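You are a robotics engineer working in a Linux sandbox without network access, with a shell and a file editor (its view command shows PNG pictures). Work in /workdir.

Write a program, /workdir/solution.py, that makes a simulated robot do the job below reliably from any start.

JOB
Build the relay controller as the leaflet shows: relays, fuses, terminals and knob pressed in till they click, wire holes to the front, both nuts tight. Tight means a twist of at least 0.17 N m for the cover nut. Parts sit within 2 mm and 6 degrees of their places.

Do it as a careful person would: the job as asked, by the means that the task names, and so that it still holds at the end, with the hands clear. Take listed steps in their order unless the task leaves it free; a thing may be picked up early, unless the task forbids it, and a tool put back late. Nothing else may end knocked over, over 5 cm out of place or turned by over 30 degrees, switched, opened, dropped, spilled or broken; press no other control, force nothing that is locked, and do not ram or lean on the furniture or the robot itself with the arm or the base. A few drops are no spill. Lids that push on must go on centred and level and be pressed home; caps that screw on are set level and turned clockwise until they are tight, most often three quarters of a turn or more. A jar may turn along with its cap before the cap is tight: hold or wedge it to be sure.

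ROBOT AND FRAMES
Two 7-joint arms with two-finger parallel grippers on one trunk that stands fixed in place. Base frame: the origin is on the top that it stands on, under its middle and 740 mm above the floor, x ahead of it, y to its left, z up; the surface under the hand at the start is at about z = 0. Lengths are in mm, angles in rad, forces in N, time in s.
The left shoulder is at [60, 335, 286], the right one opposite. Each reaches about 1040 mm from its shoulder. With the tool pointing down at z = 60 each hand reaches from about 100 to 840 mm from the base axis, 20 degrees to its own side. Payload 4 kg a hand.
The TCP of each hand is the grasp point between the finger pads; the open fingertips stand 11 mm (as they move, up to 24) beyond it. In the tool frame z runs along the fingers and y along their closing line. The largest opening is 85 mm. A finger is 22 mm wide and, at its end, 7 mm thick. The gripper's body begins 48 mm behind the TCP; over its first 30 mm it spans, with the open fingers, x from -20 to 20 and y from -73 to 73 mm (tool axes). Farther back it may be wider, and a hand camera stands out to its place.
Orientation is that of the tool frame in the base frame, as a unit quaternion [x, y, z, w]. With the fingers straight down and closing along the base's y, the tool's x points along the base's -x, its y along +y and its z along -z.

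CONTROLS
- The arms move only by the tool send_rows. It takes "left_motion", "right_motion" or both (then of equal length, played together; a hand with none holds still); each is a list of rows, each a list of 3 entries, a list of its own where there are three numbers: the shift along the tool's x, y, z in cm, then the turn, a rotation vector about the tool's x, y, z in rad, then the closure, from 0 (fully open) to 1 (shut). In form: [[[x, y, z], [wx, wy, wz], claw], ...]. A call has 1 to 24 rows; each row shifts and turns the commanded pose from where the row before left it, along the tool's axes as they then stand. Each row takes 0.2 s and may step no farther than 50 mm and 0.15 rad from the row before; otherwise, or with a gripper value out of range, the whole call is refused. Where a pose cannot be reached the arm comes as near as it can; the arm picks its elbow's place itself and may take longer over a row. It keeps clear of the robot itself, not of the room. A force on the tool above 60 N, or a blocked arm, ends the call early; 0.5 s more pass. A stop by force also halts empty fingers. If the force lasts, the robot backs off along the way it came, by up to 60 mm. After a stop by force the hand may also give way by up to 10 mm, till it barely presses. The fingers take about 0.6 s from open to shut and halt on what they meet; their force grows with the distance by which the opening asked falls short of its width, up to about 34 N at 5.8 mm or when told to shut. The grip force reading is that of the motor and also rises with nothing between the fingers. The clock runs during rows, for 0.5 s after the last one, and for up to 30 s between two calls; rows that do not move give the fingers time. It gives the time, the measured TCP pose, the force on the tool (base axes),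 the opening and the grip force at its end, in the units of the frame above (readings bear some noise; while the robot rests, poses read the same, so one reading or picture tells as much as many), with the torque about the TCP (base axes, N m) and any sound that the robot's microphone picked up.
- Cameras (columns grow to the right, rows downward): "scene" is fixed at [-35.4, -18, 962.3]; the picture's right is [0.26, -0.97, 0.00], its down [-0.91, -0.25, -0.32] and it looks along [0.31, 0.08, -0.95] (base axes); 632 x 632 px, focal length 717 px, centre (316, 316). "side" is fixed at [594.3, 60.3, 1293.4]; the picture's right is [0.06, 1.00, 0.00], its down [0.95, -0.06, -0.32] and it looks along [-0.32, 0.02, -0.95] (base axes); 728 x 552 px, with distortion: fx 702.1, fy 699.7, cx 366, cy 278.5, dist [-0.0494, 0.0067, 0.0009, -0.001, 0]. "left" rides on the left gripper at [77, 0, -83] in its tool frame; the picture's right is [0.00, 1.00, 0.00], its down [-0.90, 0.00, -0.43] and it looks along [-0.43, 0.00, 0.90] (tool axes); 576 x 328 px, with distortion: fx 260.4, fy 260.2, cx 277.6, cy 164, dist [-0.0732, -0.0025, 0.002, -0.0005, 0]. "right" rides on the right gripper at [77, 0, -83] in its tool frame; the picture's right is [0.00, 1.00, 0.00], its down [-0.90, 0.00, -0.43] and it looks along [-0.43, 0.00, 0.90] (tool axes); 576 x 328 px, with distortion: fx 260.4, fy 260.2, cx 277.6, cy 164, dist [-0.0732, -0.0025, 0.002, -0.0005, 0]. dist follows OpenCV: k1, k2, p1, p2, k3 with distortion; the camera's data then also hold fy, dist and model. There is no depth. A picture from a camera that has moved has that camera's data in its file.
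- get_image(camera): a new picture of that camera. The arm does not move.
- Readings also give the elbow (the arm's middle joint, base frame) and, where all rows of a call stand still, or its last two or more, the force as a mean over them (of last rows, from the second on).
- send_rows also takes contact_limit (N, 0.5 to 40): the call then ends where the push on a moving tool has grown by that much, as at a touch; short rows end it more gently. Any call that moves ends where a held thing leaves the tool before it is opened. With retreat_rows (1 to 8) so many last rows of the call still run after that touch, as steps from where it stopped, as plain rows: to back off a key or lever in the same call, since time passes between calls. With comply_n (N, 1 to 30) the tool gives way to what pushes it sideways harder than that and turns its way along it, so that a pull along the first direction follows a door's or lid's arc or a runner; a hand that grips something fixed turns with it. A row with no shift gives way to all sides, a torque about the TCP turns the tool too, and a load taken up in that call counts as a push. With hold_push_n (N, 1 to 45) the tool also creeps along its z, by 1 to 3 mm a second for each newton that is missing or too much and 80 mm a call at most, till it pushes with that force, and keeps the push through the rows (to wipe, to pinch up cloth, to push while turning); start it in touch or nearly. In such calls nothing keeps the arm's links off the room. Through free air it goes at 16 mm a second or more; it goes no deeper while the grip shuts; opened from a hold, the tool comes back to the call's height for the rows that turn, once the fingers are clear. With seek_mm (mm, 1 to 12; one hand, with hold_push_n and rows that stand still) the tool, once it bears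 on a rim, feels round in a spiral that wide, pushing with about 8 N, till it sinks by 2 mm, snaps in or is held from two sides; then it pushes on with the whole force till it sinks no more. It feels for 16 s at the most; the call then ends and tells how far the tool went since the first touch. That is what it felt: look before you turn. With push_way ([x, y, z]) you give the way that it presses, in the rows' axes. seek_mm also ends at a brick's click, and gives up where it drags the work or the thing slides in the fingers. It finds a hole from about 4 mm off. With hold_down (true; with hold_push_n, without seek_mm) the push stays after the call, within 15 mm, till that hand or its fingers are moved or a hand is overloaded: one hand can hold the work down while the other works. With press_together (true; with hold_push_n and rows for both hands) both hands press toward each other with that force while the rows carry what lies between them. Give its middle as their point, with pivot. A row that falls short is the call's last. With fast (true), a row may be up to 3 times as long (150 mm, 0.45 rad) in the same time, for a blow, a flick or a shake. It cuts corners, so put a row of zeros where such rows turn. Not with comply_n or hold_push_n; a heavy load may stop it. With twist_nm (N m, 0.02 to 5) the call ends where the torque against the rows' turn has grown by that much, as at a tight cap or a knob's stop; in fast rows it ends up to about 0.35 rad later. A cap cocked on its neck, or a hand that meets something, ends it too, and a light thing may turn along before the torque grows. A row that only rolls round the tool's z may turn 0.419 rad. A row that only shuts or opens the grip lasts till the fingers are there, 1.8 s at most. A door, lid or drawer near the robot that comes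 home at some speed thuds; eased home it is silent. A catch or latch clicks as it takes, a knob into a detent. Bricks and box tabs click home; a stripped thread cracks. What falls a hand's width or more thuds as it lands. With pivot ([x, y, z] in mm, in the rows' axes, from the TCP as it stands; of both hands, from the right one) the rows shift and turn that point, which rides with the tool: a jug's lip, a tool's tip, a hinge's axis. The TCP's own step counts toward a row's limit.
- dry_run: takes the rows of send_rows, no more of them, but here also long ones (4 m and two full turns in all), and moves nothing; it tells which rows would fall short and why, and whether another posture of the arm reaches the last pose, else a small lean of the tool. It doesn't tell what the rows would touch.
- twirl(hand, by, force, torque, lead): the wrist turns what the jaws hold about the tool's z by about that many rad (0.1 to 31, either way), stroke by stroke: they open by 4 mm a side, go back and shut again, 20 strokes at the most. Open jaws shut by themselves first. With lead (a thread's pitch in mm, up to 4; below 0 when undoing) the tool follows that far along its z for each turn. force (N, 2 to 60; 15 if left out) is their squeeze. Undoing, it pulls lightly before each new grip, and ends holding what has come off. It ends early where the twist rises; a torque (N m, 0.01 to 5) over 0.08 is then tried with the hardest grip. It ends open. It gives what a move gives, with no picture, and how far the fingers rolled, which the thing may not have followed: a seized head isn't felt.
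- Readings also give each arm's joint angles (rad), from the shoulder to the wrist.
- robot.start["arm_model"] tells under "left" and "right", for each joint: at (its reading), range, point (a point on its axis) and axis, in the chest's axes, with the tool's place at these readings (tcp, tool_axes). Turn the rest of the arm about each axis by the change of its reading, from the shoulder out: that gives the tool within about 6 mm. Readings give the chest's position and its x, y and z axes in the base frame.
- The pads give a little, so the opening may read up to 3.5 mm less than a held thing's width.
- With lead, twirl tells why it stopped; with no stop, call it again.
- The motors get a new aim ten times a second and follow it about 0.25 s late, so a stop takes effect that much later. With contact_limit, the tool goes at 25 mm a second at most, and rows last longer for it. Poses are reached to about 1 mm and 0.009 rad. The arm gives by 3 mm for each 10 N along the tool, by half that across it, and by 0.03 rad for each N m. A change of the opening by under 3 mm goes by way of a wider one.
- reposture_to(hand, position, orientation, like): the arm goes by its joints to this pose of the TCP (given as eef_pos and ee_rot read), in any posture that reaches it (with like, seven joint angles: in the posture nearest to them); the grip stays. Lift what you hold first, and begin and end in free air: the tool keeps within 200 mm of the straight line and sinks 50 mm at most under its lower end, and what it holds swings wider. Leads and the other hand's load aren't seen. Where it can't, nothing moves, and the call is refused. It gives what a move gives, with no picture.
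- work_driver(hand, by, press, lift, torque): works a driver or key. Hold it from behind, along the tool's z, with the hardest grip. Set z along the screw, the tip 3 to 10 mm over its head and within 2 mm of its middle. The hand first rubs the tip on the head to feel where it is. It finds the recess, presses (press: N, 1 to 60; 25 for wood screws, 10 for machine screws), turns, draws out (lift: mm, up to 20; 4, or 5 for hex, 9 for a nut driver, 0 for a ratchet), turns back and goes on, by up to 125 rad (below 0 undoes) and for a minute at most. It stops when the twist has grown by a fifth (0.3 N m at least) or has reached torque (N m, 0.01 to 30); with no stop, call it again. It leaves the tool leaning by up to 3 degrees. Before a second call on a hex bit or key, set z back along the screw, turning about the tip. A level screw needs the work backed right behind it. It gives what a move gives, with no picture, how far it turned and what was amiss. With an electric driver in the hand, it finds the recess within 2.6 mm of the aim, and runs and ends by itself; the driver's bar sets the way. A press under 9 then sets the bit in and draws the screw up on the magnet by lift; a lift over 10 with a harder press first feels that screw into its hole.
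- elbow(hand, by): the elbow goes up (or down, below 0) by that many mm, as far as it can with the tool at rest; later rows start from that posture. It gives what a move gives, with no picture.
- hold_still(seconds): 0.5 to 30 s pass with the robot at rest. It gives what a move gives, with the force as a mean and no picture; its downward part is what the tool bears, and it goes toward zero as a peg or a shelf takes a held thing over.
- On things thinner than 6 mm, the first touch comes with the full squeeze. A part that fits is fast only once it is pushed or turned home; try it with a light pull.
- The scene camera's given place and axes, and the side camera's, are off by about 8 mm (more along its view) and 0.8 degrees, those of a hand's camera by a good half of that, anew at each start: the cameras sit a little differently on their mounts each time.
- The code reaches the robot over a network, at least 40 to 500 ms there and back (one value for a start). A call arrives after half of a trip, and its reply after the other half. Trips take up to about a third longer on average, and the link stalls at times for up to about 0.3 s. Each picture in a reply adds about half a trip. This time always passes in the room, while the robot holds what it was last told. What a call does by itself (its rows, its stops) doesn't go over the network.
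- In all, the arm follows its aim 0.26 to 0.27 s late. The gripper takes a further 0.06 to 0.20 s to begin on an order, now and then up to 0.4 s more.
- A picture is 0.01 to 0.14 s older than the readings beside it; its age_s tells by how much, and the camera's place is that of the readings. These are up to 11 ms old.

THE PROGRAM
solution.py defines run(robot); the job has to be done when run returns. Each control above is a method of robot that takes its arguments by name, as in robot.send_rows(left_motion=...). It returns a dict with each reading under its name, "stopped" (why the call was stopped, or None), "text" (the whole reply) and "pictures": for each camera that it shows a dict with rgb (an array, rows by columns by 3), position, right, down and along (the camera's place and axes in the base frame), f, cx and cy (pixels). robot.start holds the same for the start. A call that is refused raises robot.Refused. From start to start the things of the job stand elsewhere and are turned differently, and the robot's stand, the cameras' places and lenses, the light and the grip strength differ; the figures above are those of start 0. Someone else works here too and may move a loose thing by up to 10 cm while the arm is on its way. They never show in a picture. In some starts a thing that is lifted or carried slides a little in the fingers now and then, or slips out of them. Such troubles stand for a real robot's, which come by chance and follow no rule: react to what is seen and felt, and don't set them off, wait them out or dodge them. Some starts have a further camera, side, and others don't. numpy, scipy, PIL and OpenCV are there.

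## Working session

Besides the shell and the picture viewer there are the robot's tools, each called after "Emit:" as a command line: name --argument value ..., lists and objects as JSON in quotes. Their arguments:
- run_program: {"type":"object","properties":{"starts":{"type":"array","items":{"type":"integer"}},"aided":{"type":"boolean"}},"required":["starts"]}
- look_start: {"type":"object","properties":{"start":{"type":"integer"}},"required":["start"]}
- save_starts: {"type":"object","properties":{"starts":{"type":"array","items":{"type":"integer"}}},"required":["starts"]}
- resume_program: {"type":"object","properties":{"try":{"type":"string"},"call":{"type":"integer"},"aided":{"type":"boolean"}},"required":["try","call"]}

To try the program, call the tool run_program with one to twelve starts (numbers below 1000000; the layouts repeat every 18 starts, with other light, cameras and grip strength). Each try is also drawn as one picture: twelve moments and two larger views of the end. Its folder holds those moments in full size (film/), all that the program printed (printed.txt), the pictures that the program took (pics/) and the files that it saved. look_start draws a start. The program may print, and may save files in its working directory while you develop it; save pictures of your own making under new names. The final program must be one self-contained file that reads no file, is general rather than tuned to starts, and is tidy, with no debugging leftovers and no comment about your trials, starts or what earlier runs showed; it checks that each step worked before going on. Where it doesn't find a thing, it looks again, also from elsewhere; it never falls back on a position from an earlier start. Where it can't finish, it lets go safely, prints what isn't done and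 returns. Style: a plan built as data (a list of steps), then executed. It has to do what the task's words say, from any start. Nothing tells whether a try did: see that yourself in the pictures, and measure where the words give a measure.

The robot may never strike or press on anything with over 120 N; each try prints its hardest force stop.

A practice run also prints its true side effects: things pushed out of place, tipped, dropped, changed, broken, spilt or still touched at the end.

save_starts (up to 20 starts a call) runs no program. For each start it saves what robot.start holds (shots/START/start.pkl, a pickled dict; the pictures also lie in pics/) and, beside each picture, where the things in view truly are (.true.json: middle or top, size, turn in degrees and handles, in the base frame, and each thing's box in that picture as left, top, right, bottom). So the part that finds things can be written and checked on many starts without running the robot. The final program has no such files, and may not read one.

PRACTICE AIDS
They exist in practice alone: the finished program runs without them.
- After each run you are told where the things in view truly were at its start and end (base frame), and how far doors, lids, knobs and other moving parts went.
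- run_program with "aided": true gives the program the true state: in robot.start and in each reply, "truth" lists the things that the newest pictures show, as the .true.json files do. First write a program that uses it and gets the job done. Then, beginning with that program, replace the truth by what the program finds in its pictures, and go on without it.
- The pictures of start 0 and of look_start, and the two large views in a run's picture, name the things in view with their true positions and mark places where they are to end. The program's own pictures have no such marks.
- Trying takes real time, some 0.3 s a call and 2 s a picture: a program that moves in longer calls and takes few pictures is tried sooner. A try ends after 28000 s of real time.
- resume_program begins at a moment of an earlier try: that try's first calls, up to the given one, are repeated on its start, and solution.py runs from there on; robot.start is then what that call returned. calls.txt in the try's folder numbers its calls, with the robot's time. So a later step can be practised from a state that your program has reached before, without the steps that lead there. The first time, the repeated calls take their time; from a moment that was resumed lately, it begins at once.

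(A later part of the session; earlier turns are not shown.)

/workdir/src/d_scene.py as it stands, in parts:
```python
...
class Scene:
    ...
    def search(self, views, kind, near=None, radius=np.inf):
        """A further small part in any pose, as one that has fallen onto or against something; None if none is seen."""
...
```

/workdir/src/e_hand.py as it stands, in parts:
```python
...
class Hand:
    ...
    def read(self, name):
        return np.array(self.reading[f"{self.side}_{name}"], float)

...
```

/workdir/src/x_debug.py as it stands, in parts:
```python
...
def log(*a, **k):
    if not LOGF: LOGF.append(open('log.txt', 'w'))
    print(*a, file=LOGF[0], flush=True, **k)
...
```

```bash
cd /workdir; for s in 79 88; do grep -B9 -A6 -m1 "short of the seat by" runs/019_start$s/log.txt | cut -c1-330; echo; done; grep -h "seek_mm" runs/01[3-9]*/log.txt | cut -c1-330 | head -40
```

```text
load spacer 0.64 swung 0.61 1.2  slide [-0.43  0.1  -0.49] across -0.64 along -0.14 turn [ 0.36  0.17 -0.  ]
controller (329.67 170.70 15.80 | yaw -0.3 tilt 0.0) 0.88
   #61 r t169 n1 (365.3 222.4 123.3 | yaw -60.2 tilt 0.4) F [ 0.2  0.1 -0.4] w12.7  
   #62 r t172 n6 (366.1 222.0 70.0 | yaw -60.2 tilt 0.4) F [ 0.8  0.4 -0.1] w12.7 cl=5 
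   #63 r t173 n1 (365.8 222.3 68.9 | yaw -60.2 tilt 0.4) F [-0.3  0.4 -0.5] w12.7  
   #64 r t174 n1 (367.0 221.7 68.5 | yaw -60.2 tilt 0.4) F [-0.7  0.3  0.3] w12.7  
   #65 r t175 n1 (366.1 220.9 68.8 | yaw -60.2 tilt 0.4) F [ 0.9  0.  -0.7] w12.7  
   #66 r t176 n1 (366.2 222.5 68.5 | yaw -60.1 tilt 0.3) F [ 0.8 -0.1 -0.1] w12.7  
   #67 r t178 n7 (366.3 222.3 58.4 | yaw -60.3 tilt 0.4) F [ 0.1 -0.8  0.1] w12.7 cl=4 stopped in row 5 (right hand): TOUCH
  short of the seat by [ 0.03  0.34 16.7 ] turned [0.07 0.35 0.07]
   #68 r t189 n5 (372.5 213.1 40.2 | yaw -60.3 tilt 0.4) F [-0.1 -1.3  9.2] w12.3 push=8 seek_mm=4 the right tool went since the first touch: [6.4, -9.3, -0.7]
   #69 r t190 n1 (372.5 213.2 40.4 | yaw -60.3 tilt 0.4) F [0.5 0.2 0.3] w12.3 cl=4 stopped in row 1 (right hand): TOUCH
  short of the seat by [ 6.23 -8.76 -1.3 ] turned [0.41 0.03 0.07]
   #70 r t192 n1 (372.3 213.1 40.1 | yaw -60.3 tilt 0.4) F [-1.7 -1.2  1.2] w18.5  
   #71 r t193 n4 (371.0 212.1 80.5 | yaw -60.3 tilt 0.4) F [0.4 0.9 0.2] w19.0  
      truth spacer [372.0, 214.0, 22.0] 159.0 0

   #61 r PIC 24
load spacer 0.43 swung 0.41 -4.4  slide [ 0.75 -0.02 -1.8 ] across -0.47 along -1.89 turn [-0.09 -0.01  0.  ]
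controller (329.71 120.66 15.80 | yaw -0.2 tilt 0.0) 0.90
   #62 r t165 n1 (362.5 173.9 125.9 | yaw -0.3 tilt 0.4) F [ 0.4 -0.6 -0.7] w12.6  
   #63 r t168 n6 (363.5 172.4 70.6 | yaw -0.3 tilt 0.3) F [-0.5 -0.5 -0.4] w12.6 cl=5 
   #64 r t169 n1 (364.5 172.8 71.1 | yaw -0.3 tilt 0.3) F [-0.5  0.  -0.3] w12.6  
   #65 r t170 n1 (365.5 172.2 71.2 | yaw -0.3 tilt 0.4) F [ 0.  -0.5  0.1] w12.6  
   #66 r t171 n1 (365.1 172.2 70.2 | yaw -0.3 tilt 0.3) F [ 0.1  0.2 -0.9] w12.6  
   #67 r t172 n7 (365.1 172.4 60.5 | yaw -0.3 tilt 0.4) F [ 0.3 -0.1  0.3] w12.6 cl=4 stopped in row 5 (right hand): TOUCH
  short of the seat by [-0.08 -0.14 17.11] turned [ 0.11 -0.34 -0.14]
   #68 r t191 n5 (368.9 166.0 41.8 | yaw 0.3 tilt 1.1) F [-3.3 10.8  5.8] w12.5 push=8 seek_mm=4 the right tool went since the first touch: [3.7, -6.5, -0.6]
   #69 r t192 n1 (368.8 164.9 42.0 | yaw 0.2 tilt 0.8) F [ 0.9 -0.5  0.8] w12.5 cl=4 stopped in row 1 (right hand): TOUCH
  short of the seat by [ 3.62 -7.64 -1.39] turned [ 0.8  -0.23  0.43]
   #70 r t193 n1 (368.6 165.3 41.9 | yaw -0.2 tilt 0.2) F [ 0.2  0.5 -0.4] w18.9  
   #71 r t195 n4 (372.8 160.1 82.9 | yaw -0.2 tilt 0.2) F [-0.4 -0.7  0.7] w18.9  
      truth spacer [370.0, 165.0, 22.0] -178.0 0

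   #126 l t234 n5 (291.3 128.8 44.1 | yaw 59.6 tilt 10.1) F [ 0.4  0.5 -0.1] w12.9 {'hold_push_n': 8, 'push_way': [0.17159899518610072, -0.0023899358480369143, 0.985163982826089], 'seek_mm': 4} the left tool went since the first touch: [-0.6, -1.6, -18.9] / stopped in row 5 (left hand): it sank and bears again, or is held from t
   #30 r t344 n5 (288.7 98.7 56.4 | yaw 179.2 tilt 19.7) F [-0.6 -0.4  1.3] w32.5 {'hold_push_n': 9, 'push_way': [-0.3425031830965082, 0.011005418759581768, 0.939452207579867], 'seek_mm': 3} the right tool went since the first touch: [-0.4, -0.3, -39.1] / stopped in row 5 (right hand): it sank and bears again, or is held from tw
   #58 r t388 n5 (329.1 64.2 80.2 | yaw -91.3 tilt 1.4) F [-0.5 -0.9  0.5] w16.0 {'hold_push_n': 10, 'push_way': [-0.01133067403907322, -0.002764652457980084, 0.9999319839482116], 'seek_mm': 3} the right tool went since the first touch: [-2.3, -2.1, -2.7] / heard: snap / stopped in row 5 (right hand): it sank and bears again, or
   #150 r t387 n5 (274.1 14.9 37.8 | yaw -18.9 tilt 58.5) F [1.9 0.5 0.8] w12.5 push=8 seek_mm=4 the right tool went since the first touch: [1.3, 0.5, -6.5] / stopped in row 5 (right hand): it sank and bears again, or is held from two sides
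   #152 r t407 n5 (269.7 13.3 37.4 | yaw -21.1 tilt 59.9) F [ -8.4 -12.4   9.4] w12.5 push=8 seek_mm=4 the right tool went since the first touch: [-4.3, -1.7, -0.3]
   #227 r t611 n5 (288.4 96.9 54.2 | yaw 179.1 tilt 9.8) F [ 0.1 -1.1  1.7] w32.5 push=9 seek_mm=3 the right tool went since the first touch: [-0.2, -1.2, -42.7] / stopped in row 5 (right hand): it sank and bears again, or is held from two sides
   #247 r t662 n5 (327.9 59.1 82.0 | yaw -91.5 tilt 3.4) F [ 0.4 -0.1  0.6] w15.8 push=18 seek_mm=3 the right tool went since the first touch: [0.3, -0.6, -4.9] / heard: snap / stopped in row 5 (right hand): it sank and bears again, or is held from two sides
   #268 r t715 n5 (328.1 89.5 79.5 | yaw -91.9 tilt 0.3) F [-0.4  0.4  1.4] w15.9 push=18 seek_mm=3 the right tool went since the first touch: [0.0, 0.7, -5.5] / heard: snap / stopped in row 5 (right hand): it sank and bears again, or is held from two sides
   #286 r t760 n5 (327.9 112.9 79.1 | yaw -91.5 tilt 2.8) F [0.  0.2 1.9] w15.8 push=18 seek_mm=3 the right tool went since the first touch: [-0.1, -3.3, -5.8] / heard: snap / stopped in row 5 (right hand): it sank and bears again, or is held from two sides
   #309 l t815 n5 (363.3 39.9 74.2 | yaw 88.4 tilt 0.3) F [0.  0.6 1.6] w8.8 push=18 seek_mm=3 the left tool went since the first touch: [0.4, -0.1, -4.7] / heard: snap / stopped in row 5 (left hand): it sank and bears again, or is held from two sides
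   #328 l t855 n5 (364.0 70.7 74.2 | yaw 88.9 tilt 0.5) F [-0.2  0.1  1.9] w8.6 push=18 seek_mm=3 the left tool went since the first touch: [0.0, 0.6, -4.5] / heard: snap / stopped in row 5 (left hand): it sank and bears again, or is held from two sides
   #346 l t900 n5 (291.7 46.9 76.1 | yaw 88.1 tilt 2.9) F [-0.4  0.6  0.6] w13.8 push=18 seek_mm=3 the left tool went since the first touch: [-0.4, 2.8, -4.7] / heard: snap / stopped in row 5 (left hand): it sank and bears again, or is held from two sides
   #365 l t942 n5 (292.3 99.6 76.0 | yaw 89.1 tilt 2.7) F [-0.9 -0.6  0.9] w13.8 push=18 seek_mm=3 the left tool went since the first touch: [0.1, 3.0, -4.7] / heard: snap / stopped in row 5 (left hand): it sank and bears again, or is held from two sides
   #385 l t992 n5 (363.1 100.5 75.7 | yaw 87.4 tilt 1.8) F [-0.5 -1.  -1.8] w14.1 push=18 seek_mm=3 the left tool went since the first touch: [0.1, 1.7, -2.2] / stopped in row 5 (left hand): it sank and bears again, or is held from two sides
   #452 r t1142 n5 (329.1 139.9 109.9 | yaw -92.9 tilt 0.6) F [0.6 1.1 0.3] w23.9 push=5 seek_mm=2 the right tool went since the first touch: [0.3, 0.4, -0.5] / stopped in row 5 (right hand): it sank and bears again, or is held from two sides
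   #61 r t161 n5 (369.8 121.1 42.2 | yaw 0.1 tilt 0.8) F [-7.5  6.3  7.2] w12.7 push=8 seek_mm=4 the right tool went since the first touch: [0.0, -1.4, -0.4]
   #103 l t256 n5 (291.0 127.2 45.5 | yaw 60.0 tilt 10.6) F [-1.3 -1.   1.4] w12.8 push=8 seek_mm=4 the left tool went since the first touch: [-0.6, -0.5, -17.7] / stopped in row 5 (left hand): it sank and bears again, or is held from two sides
   #176 r t423 n5 (330.2 57.5 80.2 | yaw -90.7 tilt 3.7) F [ 0.1 -0.2  1.3] w16.1 push=18 seek_mm=3 the right tool went since the first touch: [0.4, -3.4, -5.4] / heard: snap / stopped in row 5 (right hand): it sank and bears again, or is held from two sides
   #200 r t476 n5 (330.3 88.1 79.8 | yaw -91.5 tilt 0.2) F [ 0.  -0.2 -0.9] w15.9 push=18 seek_mm=3 the right tool went since the first touch: [-0.1, 0.0, -4.7] / heard: snap / stopped in row 5 (right hand): it sank and bears again, or is held from two sides
   #219 r t521 n5 (328.9 114.5 84.0 | yaw -90.0 tilt 1.8) F [ 0.4 -1.7  0.8] w16.2 push=18 seek_mm=3 the right tool went since the first touch: [-1.4, 0.8, -5.8] / heard: snap / stopped in row 5 (right hand): it sank and bears again, or is held from two sides
   #243 l t576 n5 (365.3 38.0 74.7 | yaw 89.9 tilt 0.5) F [0.3 0.2 2.1] w8.6 push=18 seek_mm=3 the left tool went since the first touch: [-1.0, 0.0, -4.7] / heard: snap / stopped in row 5 (left hand): it sank and bears again, or is held from two sides
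   #263 l t615 n5 (366.1 67.2 74.5 | yaw 90.0 tilt 0.5) F [-0.2 -0.5  0.9] w8.9 push=18 seek_mm=3 the left tool went since the first touch: [0.3, -0.1, -4.4] / heard: snap / stopped in row 5 (left hand): it sank and bears again, or is held from two sides
   #293 l t725 n5 (292.4 42.7 75.4 | yaw 89.4 tilt 3.1) F [-0.6 -0.1  1. ] w14.1 push=18 seek_mm=3 the left tool went since the first touch: [-2.8, 1.1, -5.1] / heard: snap / stopped in row 5 (left hand): it sank and bears again, or is held from two sides
   #322 l t837 n5 (295.8 96.2 78.4 | yaw 89.8 tilt 2.2) F [-0.5 -0.4 -1.2] w14.1 push=18 seek_mm=3 the left tool went since the first touch: [1.0, 2.2, -2.6] / stopped in row 5 (left hand): it sank and bears again, or is held from two sides
   #344 l t888 n5 (364.4 100.5 76.2 | yaw 90.8 tilt 2.1) F [ 0.2 -0.6 -1. ] w13.9 push=18 seek_mm=3 the left tool went since the first touch: [-1.0, 2.4, -2.3] / stopped in row 5 (left hand): it sank and bears again, or is held from two sides
   #369 l t942 n5 (330.4 68.7 84.7 | yaw 89.6 tilt 0.2) F [ 0.  -0.1  1.2] w45.1 push=9 seek_mm=3 the left tool went since the first touch: [0.2, 0.0, -17.7] / stopped in row 5 (left hand): it sank and bears again, or is held from two sides
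   #388 l t980 n5 (330.9 137.3 109.9 | yaw 134.8 tilt 0.3) F [ 0.1 -0.7 -0.9] w24.4 push=5 seek_mm=2 the left tool went since the first touch: [0.3, -0.1, -0.2] / stopped in row 5 (left hand): it sank and bears again, or is held from two sides
   #418 r t1225 n5 (330.0 2.8 109.9 | yaw -136.7 tilt 0.8) F [0.9 0.4 0.8] w24.1 push=5 seek_mm=2 the right tool went since the first touch: [-0.2, -0.3, -0.7] / stopped in row 5 (right hand): it sank and bears again, or is held from two sides
   #148 l t331 n5 (366.4 74.7 58.3 | yaw 90.1 tilt 11.2) F [0.3 0.7 0.4] w13.6 push=9 seek_mm=3 the left tool went since the first touch: [-0.4, 0.8, -41.7] / stopped in row 5 (left hand): it sank and bears again, or is held from two sides
   #171 r t386 n5 (330.1 62.0 79.6 | yaw -89.5 tilt 0.1) F [ 0.  -0.2  0.3] w15.9 push=18 seek_mm=3 the right tool went since the first touch: [0.0, 0.5, -6.1] / heard: snap / stopped in row 5 (right hand): it sank and bears again, or is held from two sides
   #193 r t429 n5 (327.4 86.3 79.2 | yaw -90.0 tilt 3.3) F [ 0.  -0.7  1.2] w16.2 push=18 seek_mm=3 the right tool went since the first touch: [-2.9, -1.9, -5.1] / heard: snap / stopped in row 5 (right hand): it sank and bears again, or is held from two sides
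   #216 r t476 n5 (328.9 115.0 79.1 | yaw -90.0 tilt 0.7) F [ 0.3 -0.5  0.6] w16.1 push=18 seek_mm=3 the right tool went since the first touch: [-1.5, 0.0, -3.7] / heard: snap / stopped in row 5 (right hand): it sank and bears again, or is held from two sides
   #239 l t524 n5 (365.4 40.7 75.3 | yaw 90.0 tilt 0.3) F [-0.2 -0.4  1. ] w8.7 push=18 seek_mm=3 the left tool went since the first touch: [-0.5, 1.1, -4.2] / heard: snap / stopped in row 5 (left hand): it sank and bears again, or is held from two sides
   #260 l t560 n5 (365.9 69.5 74.2 | yaw 90.2 tilt 1.3) F [-0.5  1.2  2.9] w8.8 push=18 seek_mm=3 the left tool went since the first touch: [-0.5, -1.2, -4.4] / heard: snap / stopped in row 5 (left hand): it sank and bears again, or is held from two sides
   #283 l t603 n5 (296.1 45.8 78.7 | yaw 89.2 tilt 2.1) F [-0.3 -0.1 -1.1] w14.0 push=18 seek_mm=3 the left tool went since the first touch: [1.0, 2.1, -2.4] / stopped in row 5 (left hand): it sank and bears again, or is held from two sides
   #306 l t647 n5 (293.8 93.9 75.5 | yaw 90.2 tilt 2.9) F [-1.6  0.7  1.8] w14.0 push=18 seek_mm=3 the left tool went since the first touch: [-2.5, -2.4, -4.4] / heard: snap / stopped in row 5 (left hand): it sank and bears again, or is held from two sides
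   #328 l t692 n5 (363.0 101.8 74.1 | yaw 90.8 tilt 3.3) F [-0.4  0.3  0.9] w13.8 push=18 seek_mm=3 the left tool went since the first touch: [-2.7, 1.4, -5.3] / heard: snap / stopped in row 5 (left hand): it sank and bears again, or is held from two sides
   #372 l t777 n5 (330.3 138.0 110.7 | yaw 132.8 tilt 0.5) F [-1.5  0.3  0.2] w24.4 push=5 seek_mm=2 the left tool went since the first touch: [-0.2, 0.0, -0.3] / stopped in row 5 (left hand): it sank and bears again, or is held from two sides
   #403 r t1016 n5 (330.0 3.1 109.9 | yaw -136.9 tilt 0.4) F [ 1.  -4.9  8. ] w24.0 push=5 seek_mm=2 the right tool went since the first touch: [-0.4, -0.1, -0.5]
   #110 l t270 n5 (291.3 128.1 44.1 | yaw 60.0 tilt 10.9) F [0.6 0.3 1.4] w12.7 push=8 seek_mm=4 the left tool went since the first touch: [-0.6, -0.6, -0.2] / stopped in row 5 (left hand): it sank and bears again, or is held from two sides
```

```bash
cd /workdir; cat > summ.py <<'EOF'
# per-step summary of dev logs:  summ.py RUNPREFIX kind
import sys,glob,re
pre,kind=sys.argv[1],sys.argv[2]
W=int(sys.argv[3]) if len(sys.argv)>3 else 420
for f in sorted(glob.glob(f'runs/{pre}*/log.txt')):
    for blk in open(f).read().split('=====')[1:]:
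        L=blk.split('\n')
        if kind not in L[0]: continue
        o=f.split('start')[1].split('/')[0]+' s'+L[0].split()[0]
        for l in L:
            if l.startswith('carry'): c=l
            if l.startswith('found'): o+=' F'+re.search(r' (\d\.\d\d) ',l).group(1)+'a'*('askew' in l)
            if l.startswith('load'):
                m=re.search(r'tilt ([\d.]+)\) (w\d+)',c)
                o+=' | %s %s L%s %s %s%s a%s'%(c.split()[2][0],'' if 'True' in c else 'via',m and m.group(1)[:-2],m and m.group(2),re.search(r' (\d\.\d\d) ',l).group(1),' SWUNG'*('SWUNG' in l),re.search(r'across (\S+)',l).group(1))
            if l.startswith('controller'): o+=' K'+l.split()[-1]
            if 'short of' in l:
                v=' (%.1f %.1f %.1f)'%tuple(map(float,re.search(r'\[(.*?)\]',l).group(1).split()))
                if not o.endswith(v): o+=v
            if 'push=' in l: o+=' P'+re.search(r'push=(\d+)',l).group(1)+'s'*('seek' in l)
            if 'twirl' in l: o+=' T'
            if 'TEST DROP' in l: o+=' DROP'
            if 'top felt' in l: o+=' top%.1f'%float(l.split()[-1])
            if 'heard' in l: o+=' '+re.search(r'heard: ([^/]*)',l).group(1).strip().upper()
            if l.startswith('confirm'): o+=' C'+re.search(r' (\d\.\d\d)',l).group(1)
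            if l.startswith('TROUBLE'): o+=' !!'+l[8:].split(' the ',1)[-1][len(kind):][:28]
        print(o[:W])
EOF
python3 summ.py 019 spacer 330
```

```text
72 s0 F0.74 | r  L0 w12 0.57 a-0.80 K0.95 (-0.5 0.2 0.4) C0.47
72 s1 F0.67 | l  L0 w12 0.44 a-0.32 K0.87 (0.2 -0.0 1.3) C0.53
72 s2 F0.72 | r  L0 w12 0.45 a-0.58 K0.85 (1.0 0.3 -0.2) C0.46
72 s3 F0.69 F0.67 F0.69 F0.63 F0.70 F0.62 !! cannot be reached K0.84 F0.64 F0.65 | r via L58 w12 0.55 a-0.57 F0.62 | r  L32 w12 0.49 a0.85 K0.78 (-0.2 0.5 19.4) P8s (0.5 -1.5 4.8) C0.43
73 s0 F0.78 | r  L0 w12 0.46 a-0.07 K0.94 (-0.9 -0.1 -0.1) C0.51
73 s1 F0.70 | r  L0 w12 0.44 a-0.91 K0.80 (-1.0 -0.6 0.6) C0.45
73 s2 F0.65 | l  L10 w12 0.51 a-0.43 K0.80 (0.2 -0.1 1.0) C0.47
73 s3 F0.67 | r  L0 w12 0.42 a-0.42 K0.83 (-1.0 -0.1 1.8) C0.35 C0.38
74 s0 F0.76 | r  L0 w12 0.41 a-0.92 K0.92 (-0.3 0.1 -0.5) C0.41
74 s1 F0.75 | r  L0 w12 0.43 a-0.51 K0.85 (0.2 0.1 0.3) C0.54
74 s2 F0.66 DROP !! has slipped out of the fing K0.83 F0.52 | r  L51 w12 0.68 a0.03 K0.95 (-0.4 0.2 17.5) P8s (-0.8 -0.2 6.2) C0.68
74 s3 F0.64 | r via L90 w12 0.40 a0.25 F0.58 | r  L32 w12 0.63 a0.44 K0.89 (-0.3 -0.1 6.0) C0.40
76 s0 F0.71 | r  L0 w12 0.62 a-0.85 K0.84 (1.3 1.0 18.6) P8s (-0.8 0.6 0.2) C0.58
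76 s1 F0.64 | l  L0 w12 0.36 a-0.08 K0.84 (-0.1 0.1 -0.1) C0.46
76 s2 F0.73 | r  L0 w12 0.49 a-0.07 K0.85 (0.6 0.3 9.9) !! has slipped out of the fing K0.43 K0.70 K0.80 F0.66 | r  L0 w12 0.46 a-0.15 K0.83 (0.1 0.3 11.4) C0.29 C0.42
76 s3 !! no spacer is in sight K0.72 K0.75 !! no spacer is in sight K0.66 K0.72 !! no spacer is in sight K0.70 K0.66 !! no spacer is in sight K0.67 K0.74 !! no spacer is in sight K0.69 !! is no longer where it was K0.65 K0.77 !! no spacer is in sight K0.69 K0.76 !! no spacer is in sight
77 s0 F0.71 | l  L0 w12 0.56 a-0.34 K0.87 (-0.0 -0.2 -0.2) C0.59
77 s1 F0.62 | l  L0 w12 0.45 a-0.33 K0.87 (0.3 -0.1 0.9) C0.43
77 s2 F0.73 | r  L0 w12 0.49 a-0.42 K0.83 (0.4 -0.0 2.3) C0.46
77 s3 F0.75 DROP THUD !! has slipped out of the fing K0.83 F0.76 | r  L0 w12 0.38 a-0.12 K0.81 (0.5 -0.3 0.5) C0.46
78 s0 F0.80 | r  L0 w12 0.62 a-0.03 K0.88 (-0.7 0.2 0.0) C0.51
78 s1 F0.68 | r  L0 w12 0.50 a-0.02 K0.79 (0.9 -0.0 -0.1) C0.47
78 s2 !! is no longer where it was K0.87 F0.63 | l  L0 w12 0.57 a-0.39 K0.89 (0.4 0.4 1.0) C0.62
78 s3 F0.52 | r  L32 w12 0.54 a0.35 K0.90 (-0.3 -0.3 3.6) C0.43
79 s0 F0.77 | r  L0 w12 0.64 a-0.64 K0.88 (0.0 0.3 16.7) P8s (6.2 -8.8 -1.3) C0.24 C0.24 C0.13 C0.20 !! is not seen in its place K0.82 K0.85 F0.78 | r  L0 w12 0.61 a0.07 K0.86 (-0.5 0.4 12.0) P8s (-0.7 -1.0 11.9) C0.29 C0.30 C0.33 C0.29 !! is not seen in its place K0.84 K0.85 F0.41a !! is no longer where it was K0.84 K0.84 F0.66
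83 s0 F0.70 | l  L0 w12 0.54 a0.18 K0.86 (0.4 0.4 0.6) C0.62
83 s1 F0.65 | l  L10 w12 0.42 a-0.37 K0.86 (0.5 0.8 18.4) P8s (-1.2 -0.1 0.3) C0.33 C0.47
83 s2 F0.75 | r  L0 w12 0.53 a-0.44 K0.92 (-0.1 0.0 0.4) C0.47
83 s3 F0.67 | l  L10 w12 0.53 a-0.86 K0.80 (-0.1 -0.2 0.4) C0.43
85 s0 F0.72 DROP !! has slipped out of the fing K0.87 F0.69 | l  L0 w12 0.63 a-0.44 K0.90 (0.6 -0.3 -0.2) C0.61
85 s1 F0.72 | l  L0 w12 0.44 a-0.32 K0.87 (-0.2 0.6 1.2) C0.47
85 s2 F0.68 | l  L10 w12 0.62 a-0.30 K0.87 (0.9 0.0 0.7) C0.50
85 s3 F0.70 | r  L0 w12 0.55 a0.22 K0.81 (-0.1 0.4 1.2) C0.50
88 s0 F0.77 | r  L0 w12 0.43 a-0.47 K0.90 (-0.1 -0.1 17.1) P8s (3.6 -7.6 -1.4) C0.26 C0.29 C0.29 C0.28 !! is not seen in its place K0.73 F0.64 | l  L10 w12 0.64 a-0.49 K0.87 (0.5 -0.5 11.3) C0.36
88 s1 F0.71 | r  L0 w12 0.46 a-0.01 K0.79 (0.3 0.1 1.3) C0.51
88 s2 F0.56 F0.62 | r via L58 w12 0.39 a-0.17 F0.57 | r  L32 w12 0.63 a0.65 K0.68 (0.3 -1.1 6.0) C0.55
88 s3 !! is no longer where it was K0.69 K0.79 !! no spacer is in sight K0.66 K0.82 !! no spacer is in sight K0.70 K0.79 !! no spacer is in sight K0.66 K0.81 !! no spacer is in sight K0.70 K0.80 !! no spacer is in sight K0.67 K0.82 !! no spacer is in sight K0.67 K0.80 !! no spacer is in sight
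```

```bash
cd /workdir && ls && wc -l src/*.py && cat build.sh && cat src/a_geometry.py src/b_models.py
```

```text
__pycache__
build.sh
dev.py
dims2.py
dims3.py
dims4.py
ed.py
explore_base.py
lib.py
load_off.py
loadpics.py
main_dev.py
main_drop.py
mont.py
pics
res.sh
runs
shots
show.sh
solution.py
src
src_016
start0
summ.py
survey_dims.py
survey_off.py
t.py
t2.py
t3.py
t4.py
t5.py
tmp
truth_tab.py
   107 src/a_geometry.py
   222 src/b_models.py
   309 src/c_vision.py
   378 src/d_scene.py
   241 src/e_hand.py
   170 src/f_grips.py
    18 src/g_plan.py
   500 src/h_job.py
    12 src/i_run.py
   104 src/v0.py
    42 src/x_debug.py
  2103 total
#!/bin/bash
# build.sh [main]  -> solution.py with debug hooks ; build.sh final -> clean
cd /workdir
if [ "$1" = final ]; then cat src/[a-t]_*.py | grep -v '# DBG$' > solution.py
else cat src/[a-t]_*.py src/x_debug.py ${1:-/workdir/main_dev.py} > solution.py; fi
python3 -m py_compile solution.py && wc -l solution.py
import copy
from collections import namedtuple
from contextlib import suppress
from functools import lru_cache
from itertools import compress

import cv2
import numpy as np
from scipy.linalg import eigh
from scipy.spatial import ConvexHull
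from scipy.spatial.transform import Rotation

# ---------------------------------------------------------------- geometry

X, Y, Z = np.eye(3)
inv = np.linalg.inv
norm = np.linalg.norm
rad = np.radians


class Trouble(Exception):
    """An attempt at a step has failed; the step may be tried again."""


class Blocked(Trouble):
    """An arm does not get to a pose."""


def unit(v):
    return v / np.sqrt((v * v).sum(-1, keepdims=True) + 1e-18)


def turn(vector):
    return Rotation.from_rotvec(vector).as_matrix()


def turn_vector(R):
    return Rotation.from_matrix(R[:3, :3]).as_rotvec()


def frame(position=(0, 0, 0), R=np.eye(3)):
    T = np.eye(4)
    T[:3, :3] = R
    T[:3, 3] = position
    return T


def level(position, yaw):
    return frame(position, turn(yaw * Z))


def shifted(T, by):
    T = T.copy()
    T[:3, 3] += by
    return T


def apply(T, points):
    return np.asarray(points, float) @ T[:3, :3].T + T[:3, 3]


def yaw_of(T):
    return np.arctan2(T[1, 0] - T[0, 1], T[0, 0] + T[1, 1])


def tilt_of(T):
    return np.arccos(np.clip(T[2, 2], -1, 1))


def gap(A, B):
    """Distance and angle between two poses."""
    return norm(A[:3, 3] - B[:3, 3]), norm(turn_vector(A[:3, :3].T @ B[:3, :3]))


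def swing(a, b):
    """The least rotation that takes direction a to direction b."""
    axis = np.cross(a, b)
    return turn(unit(axis) * np.arctan2(norm(axis), a @ b))


def downward(yaw, lean=0.0):
    """Tool pointing down; at yaw 0 its camera is on the robot's side. Lean lifts the camera."""
    return turn(yaw * Z) @ turn((np.pi + lean) * Y)


def between(A, B, pace, extra=0.0):
    """Poses from A to B, a row apart. The tool turns about the vertical the short way plus extra."""
    spin = yaw_of(B[:3, :3] @ A[:3, :3].T) + extra
    rest = turn_vector(turn(-spin * Z) @ B[:3, :3] @ A[:3, :3].T)
    way = B[:3, 3] - A[:3, 3]
    n = int(np.ceil(max(norm(way) / pace, (abs(spin) + norm(rest)) / 0.145, 1)))
    return [frame(A[:3, 3] + k * way, turn(k * spin * Z) @ turn(k * rest) @ A[:3, :3]) for k in np.arange(1, n + 1) / n]


def skin(solids, step):
    """Points about a step apart all over the surface of convex solids."""
    points = []
    for solid in solids:
        for triangle in solid[ConvexHull(solid).simplices]:
            first = norm(np.roll(triangle, 1, 0) - np.roll(triangle, -1, 0), axis=1).argmin()
            a, b, c = np.roll(triangle, -first, 0)
            u, v = np.meshgrid(*(np.linspace(0, 1, int(length / step) + 2)
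                                 for length in (max(norm(b - a), norm(c - a)), norm(c - b))))
            points.append(a + np.outer(u, b - a) + np.outer(u * v, c - b))
    points = np.vstack(points)
    thinned = points[np.unique(np.round(points / step).astype(int), axis=0, return_index=True)[1]]
    return np.vstack([thinned, *solids])

# ---------------------------------------------------------------- models of the parts
# A part's frame: origin under the middle of its body, x to the controller's back, z up.


class Shape:
    """The edges that a thing shows in pictures, and the boxes and upright rods that it fills."""

    def __init__(self, step=1.5):
        self.step = step
        self.edges = np.zeros((0, 13))  # point, direction, normals of both faces, drawn on one face
        self.boxes, self.rods = [], []

    def line(self, a, b, face, other, drawn=False):
        a, b = np.array(a, float), np.array(b, float)
        length = norm(b - a)
        n = max(1, int((length - 1) / self.step))
        shares = (0.5 + (np.arange(n) + 0.5) / n * (length - 1)) / length
        rows = [[*(a + k * (b - a)), *unit(b - a), *face, *other, drawn] for k in shares]
        self.edges = np.vstack([self.edges, rows])
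        return self

    def patch(self, middle, u, v):
        """A rectangle on a face, given by its two half sides; u x v points out of the face."""
        middle = np.array(middle, float)
        for a, b in ((u, v), (-u, v), (v, u), (-v, u)):
            self.line(middle + a - b, middle + a + b, unit(np.cross(u, v)), unit(a), True)
        return self

    def ring(self, x, y, radius, z, face=Z, drawn=True):
        n = int(np.clip(2 * np.pi * radius / self.step, 8, 36))
        outs = [np.array([np.cos(a), np.sin(a), 0]) for a in np.arange(n) * 2 * np.pi / n]
        rows = [[*(radius * o + (x, y, z)), *np.cross(Z, o), *face, *o, drawn] for o in outs]
        self.edges = np.vstack([self.edges, rows])
        return self

    def box(self, x, y, dx, dy, low, high, foot=True):
        self.boxes.append([[x - dx / 2, y - dy / 2, low], [x + dx / 2, y + dy / 2, high]])
        half_x, half_y = dx / 2 * X, dy / 2 * Y
        for a, b in ((half_x, half_y), (half_y, -half_x), (-half_x, -half_y), (-half_y, half_x)):
            m = a + (x, y, 0)
            self.line(m - b + high * Z, m + b + high * Z, Z, unit(a))
            if foot:
                self.line(m - b + low * Z, m + b + low * Z, -Z, unit(a))
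            if foot and high - low > 5:
                self.line(m + b + low * Z, m + b + high * Z, unit(a), unit(b))
        return self

    def rod(self, x, y, radius, low, high):
        self.rods.append([x, y, radius, low, high])
        return self.ring(x, y, radius, high, Z, False).ring(x, y, radius, low, -Z, False)

    def blades(self, places):
        for x, y in places:
            for face in (X, -X):
                for side in (Y, -Y):
                    self.line(side + (x, y, -4), side + (x, y, 0), face, side, True)
        return self

    def joined(self, other, at):
        """This shape with another one standing at a place in it."""
        both = Shape(self.step)
        both.edges = np.vstack([self.edges, other.edges + np.r_[at, np.zeros(10)]])
        both.boxes = self.boxes + [np.add(box, at) for box in other.boxes]
        both.rods = self.rods + [np.add(rod, [at[0], at[1], 0, at[2], at[2]]) for rod in other.rods]
        return both

    def hulls(self):
        """The corner points of each solid."""
        around = np.arange(12) * np.pi / 6
        return [corners(*box) for box in self.boxes] + [
            np.array([(x + r * np.cos(a), y + r * np.sin(a), z) for a in around for z in (low, high)])
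            for x, y, r, low, high in self.rods]

    def hides(self, eye, points):
        ways = unit(eye - points)
        ways[abs(ways) < 1e-9] = 1e-9
        hidden = np.zeros(len(points), bool)
        for low, high in self.boxes:
            a, b = (np.add(low, 0.05) - points) / ways, (np.add(high, -0.05) - points) / ways
            hidden |= np.maximum(a, b).min(1) > np.maximum(np.minimum(a, b).max(1), 0) + 0.1
        flat = (ways[:, :2] ** 2).sum(1)
        for x, y, r, low, high in self.rods:
            off = points[:, :2] - (x, y)
            mid = -(off * ways[:, :2]).sum(1) / flat
            half = np.sqrt(np.maximum(mid ** 2 - ((off ** 2).sum(1) - (r - 0.05) ** 2) / flat, 0))
            a, b = (low + 0.05 - points[:, 2]) / ways[:, 2], (high - 0.05 - points[:, 2]) / ways[:, 2]
            enter = np.maximum(np.maximum(mid - half, np.minimum(a, b)), 0)
            hidden |= np.minimum(mid + half, np.maximum(a, b)) > enter + 0.1
        return hidden

    def seen_from(self, eye):
        """Visible edge points, their directions and, on the outline, the outward direction."""
        rows = [self.edges]
        for x, y, r, low, high in self.rods:
            towards = np.arctan2(eye[1] - y, eye[0] - x)
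            angle = np.arccos(r / max(np.hypot(eye[0] - x, eye[1] - y), r))
            heights = np.arange(low + 1, high - 0.5, self.step)
            for c, s in ((np.cos(a), np.sin(a)) for a in (towards + angle, towards - angle)):
                row = [x + r * c, y + r * s, 0, 0, 0, 1, np.cos(towards), np.sin(towards), 0, c, s, 0, 2]
                rows.append(row + np.outer(heights, np.arange(13) == 2))
        rows = np.vstack(rows)
        sight = unit(eye - rows[:, :3])
        a, b, drawn = (sight * rows[:, 6:9]).sum(1), (sight * rows[:, 9:12]).sum(1), rows[:, 12]
        near, far = np.maximum(a, b), np.minimum(a, b)
        shown = np.where(drawn > 0, a > 0.15, (near > 0.15) & ((far < 0) | (far > 0.2)))
        shown &= ~self.hides(eye, rows[:, :3])
        outline = (drawn == 2) | ((drawn == 0) & (far < 0))
        across = np.cross(rows[:, 3:6], sight)
        side = np.sign((across * (rows[:, 9:12] + (drawn == 0)[:, None] * rows[:, 6:9])).sum(1))
        return rows[shown, :3], rows[shown, 3:6], (across * (side * outline)[:, None])[shown]


def corners(low, high):
    return np.array([(x, y, z) for x in (low[0], high[0]) for y in (low[1], high[1]) for z in (low[2], high[2])])


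PINS = [(36, 52), (36, -52), (-36, 62), (-36, -62)]
STUDS = [(0, 68), (0, -68)]
SHAFT = (0, -38)
PIN_TOP, STUD_TOP, SHAFT_TOP, SOCKET_TOP, NUT_COLLAR = 19.0, 69.0, 57.0, 9.0, 5.3
SOCKETS = {"relay": [(0, -9), (0, 18), (0, 45)], "blue fuse": [(36, -30)], "red fuse": [(36, 0)],
           "green terminal": [(-35, -26), (-35, 26)], "supply terminal": [(35, 30)]}
SIZES = {"spacer": (12, 12, 12), "nut": (24, 24, 14), "knob": (20.8, 20.8, 16.3), "relay": (16, 20, 29),
         "blue fuse": (9, 20, 25), "red fuse": (9, 20, 25), "green terminal": (14, 28, 26),
         "supply terminal": (14, 16.5, 26), "board": (92, 148, 9), "cover": (104, 160, 58)}
WIRE_HOLES = {"green terminal": (-9.75, -3.25, 3.25, 9.75), "supply terminal": (-3.6, 3.6)}
ROUND = ("spacer", "nut", "knob")


def plate_shape():
    shape = Shape(2.5).box(0, 0, 116, 174, -8, 0, foot=False)
    shape.line((-54, -30, 0), (-54, 30, 0), Z, X, True)
    for x, y in PINS:
        shape.rod(x, y, 2.4, 0, PIN_TOP)
    for x, y in STUDS:
        shape.rod(x, y, 2.9, 0, STUD_TOP)
    return shape


def board_shape():
    """The board's origin is on its upper face."""
    shape = Shape(2.5).box(0, 0, 92, 148, -1.6, 0, foot=False)
    for places, radius in ((PINS, 2.85), (STUDS, 3.5)):
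        for x, y in places:
            shape.ring(x, y, radius, 0)
    for kind, places in SOCKETS.items():
        dx, dy, _ = SIZES[kind]
        for x, y in places:
            shape.box(x, y, dx + 4.7, dy + 4.7, 0, SOCKET_TOP)
    return shape.box(*SHAFT, 14, 14, 0, 12).rod(*SHAFT, 3, 12, SHAFT_TOP)


def cover_shape():
    shape = Shape(3.0).box(0, 0, 104, 160, 0, 28.5).box(0, 0, 45, 160, 28.5, 58)
    shape.patch((0, 16, 58), 15 * X, 33 * Y).ring(*SHAFT, 4, 58)
    for x, y in STUDS:
        shape.ring(x, y, 3.5, 58)
    for kind, places in SOCKETS.items():
        dx, dy, _ = SIZES[kind]
        for x, y in places if kind != "relay" else ():
            shape.patch((x, y, 28.5), (dx / 2 + 1.5) * X, (dy / 2 + 1.5) * Y)
    return shape


def small_shape(kind):
    dx, dy, dz = SIZES[kind]
    if kind in ROUND:
        shape = Shape().rod(0, 0, 6.7, 0, NUT_COLLAR) if kind == "nut" else Shape()
        shape.rod(0, 0, dx / 2, NUT_COLLAR * (kind == "nut"), dz)
        return shape.ring(0, 0, 7.2 if kind == "knob" else 3, dz).ring(0, 0, 3, 0, -Z)
    shape = Shape().box(0, 0, dx, dy, 0, dz)
    for y in WIRE_HOLES.get(kind, ()):
        shape.patch((-dx / 2, y, 19), 2.4 * Z, 1.9 * Y).ring(1.5, y, 2.1, dz)
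    rows = {"relay": (-5, 0, 5), "green terminal": (-7.7, -2.6, 2.6, 7.7), "supply terminal": (-2.6, 2.6)}
    return shape.blades([(x, y) for x in ((-3, 3) if kind == "relay" else (0,)) for y in rows.get(kind, (-5, 5))])


SHAPES = {kind: small_shape(kind) for kind in SIZES if kind not in ("board", "cover")}
SHAPES.update(plate=plate_shape(), board=board_shape(), cover=cover_shape())


@lru_cache(None)
def assembly(fitted):
    """The plate with the fitted parts, given as (kind, place)."""
    shape = SHAPES["plate"]
    for kind, place in fitted:
        shape = shape.joined(SHAPES[kind], place)
    return shape


def fingertip(opening):
    """How far the fingertips stand beyond the TCP."""
    return np.sqrt(57.15 ** 2 - (opening / 2 - 5) ** 2) - 33.15


def gripper_solids(opening):
    """The corner points of the convex pieces of a gripper and its wrist, in the tool frame."""
    tip, inner = fingertip(opening), opening / 2
    outlines = [(11, [(inner, tip), (inner + 7.3, tip), (inner + 7.3, tip - 38), (inner, tip - 38)]),
                (11, [(inner + 7, tip - 6.5), (inner + 12.5, tip - 6.5), (inner + 12.5, tip - 40), (inner + 7, tip - 40)]),
                (14, [(inner + 1, tip - 38), (inner + 13, tip - 39), (inner + 30, tip - 44), (inner + 31, tip - 55)]),
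                (19, [(inner + 1, tip - 42), (inner + 14, tip - 42), (20, -80), (7, -80)]),
                (19, [(inner + 20, tip - 47), (inner + 31, tip - 47), (68, -68), (68, -92), (50, -88)])]
    solids = [np.array([(x, s * y, z) for x in (-half, half) for y, z in outline])
              for half, outline in outlines for s in (1, -1)]
    return solids + [corners((-20, -36, -80), (20, 36, -48)), corners((-40, -42, -150), (40, 42, -80)),
                     corners((-58, -20, -125), (-38, 20, -78)), corners((38, -17, -120), (98, 17, -80)),
                     corners((-48, -48, -360), (48, 48, -150))]


@lru_cache(None)
def gripper_skin(opening):
    """Surface points of the fingers, and of the rest of the gripper."""
    solids = gripper_solids(opening)
    return skin(solids[:10], 3), np.vstack([skin(solids[10:-1], 8), skin(solids[-1:], 20)])


@lru_cache(None)
def shape_skin(shape, step):
    return skin(shape.hulls(), step)
```

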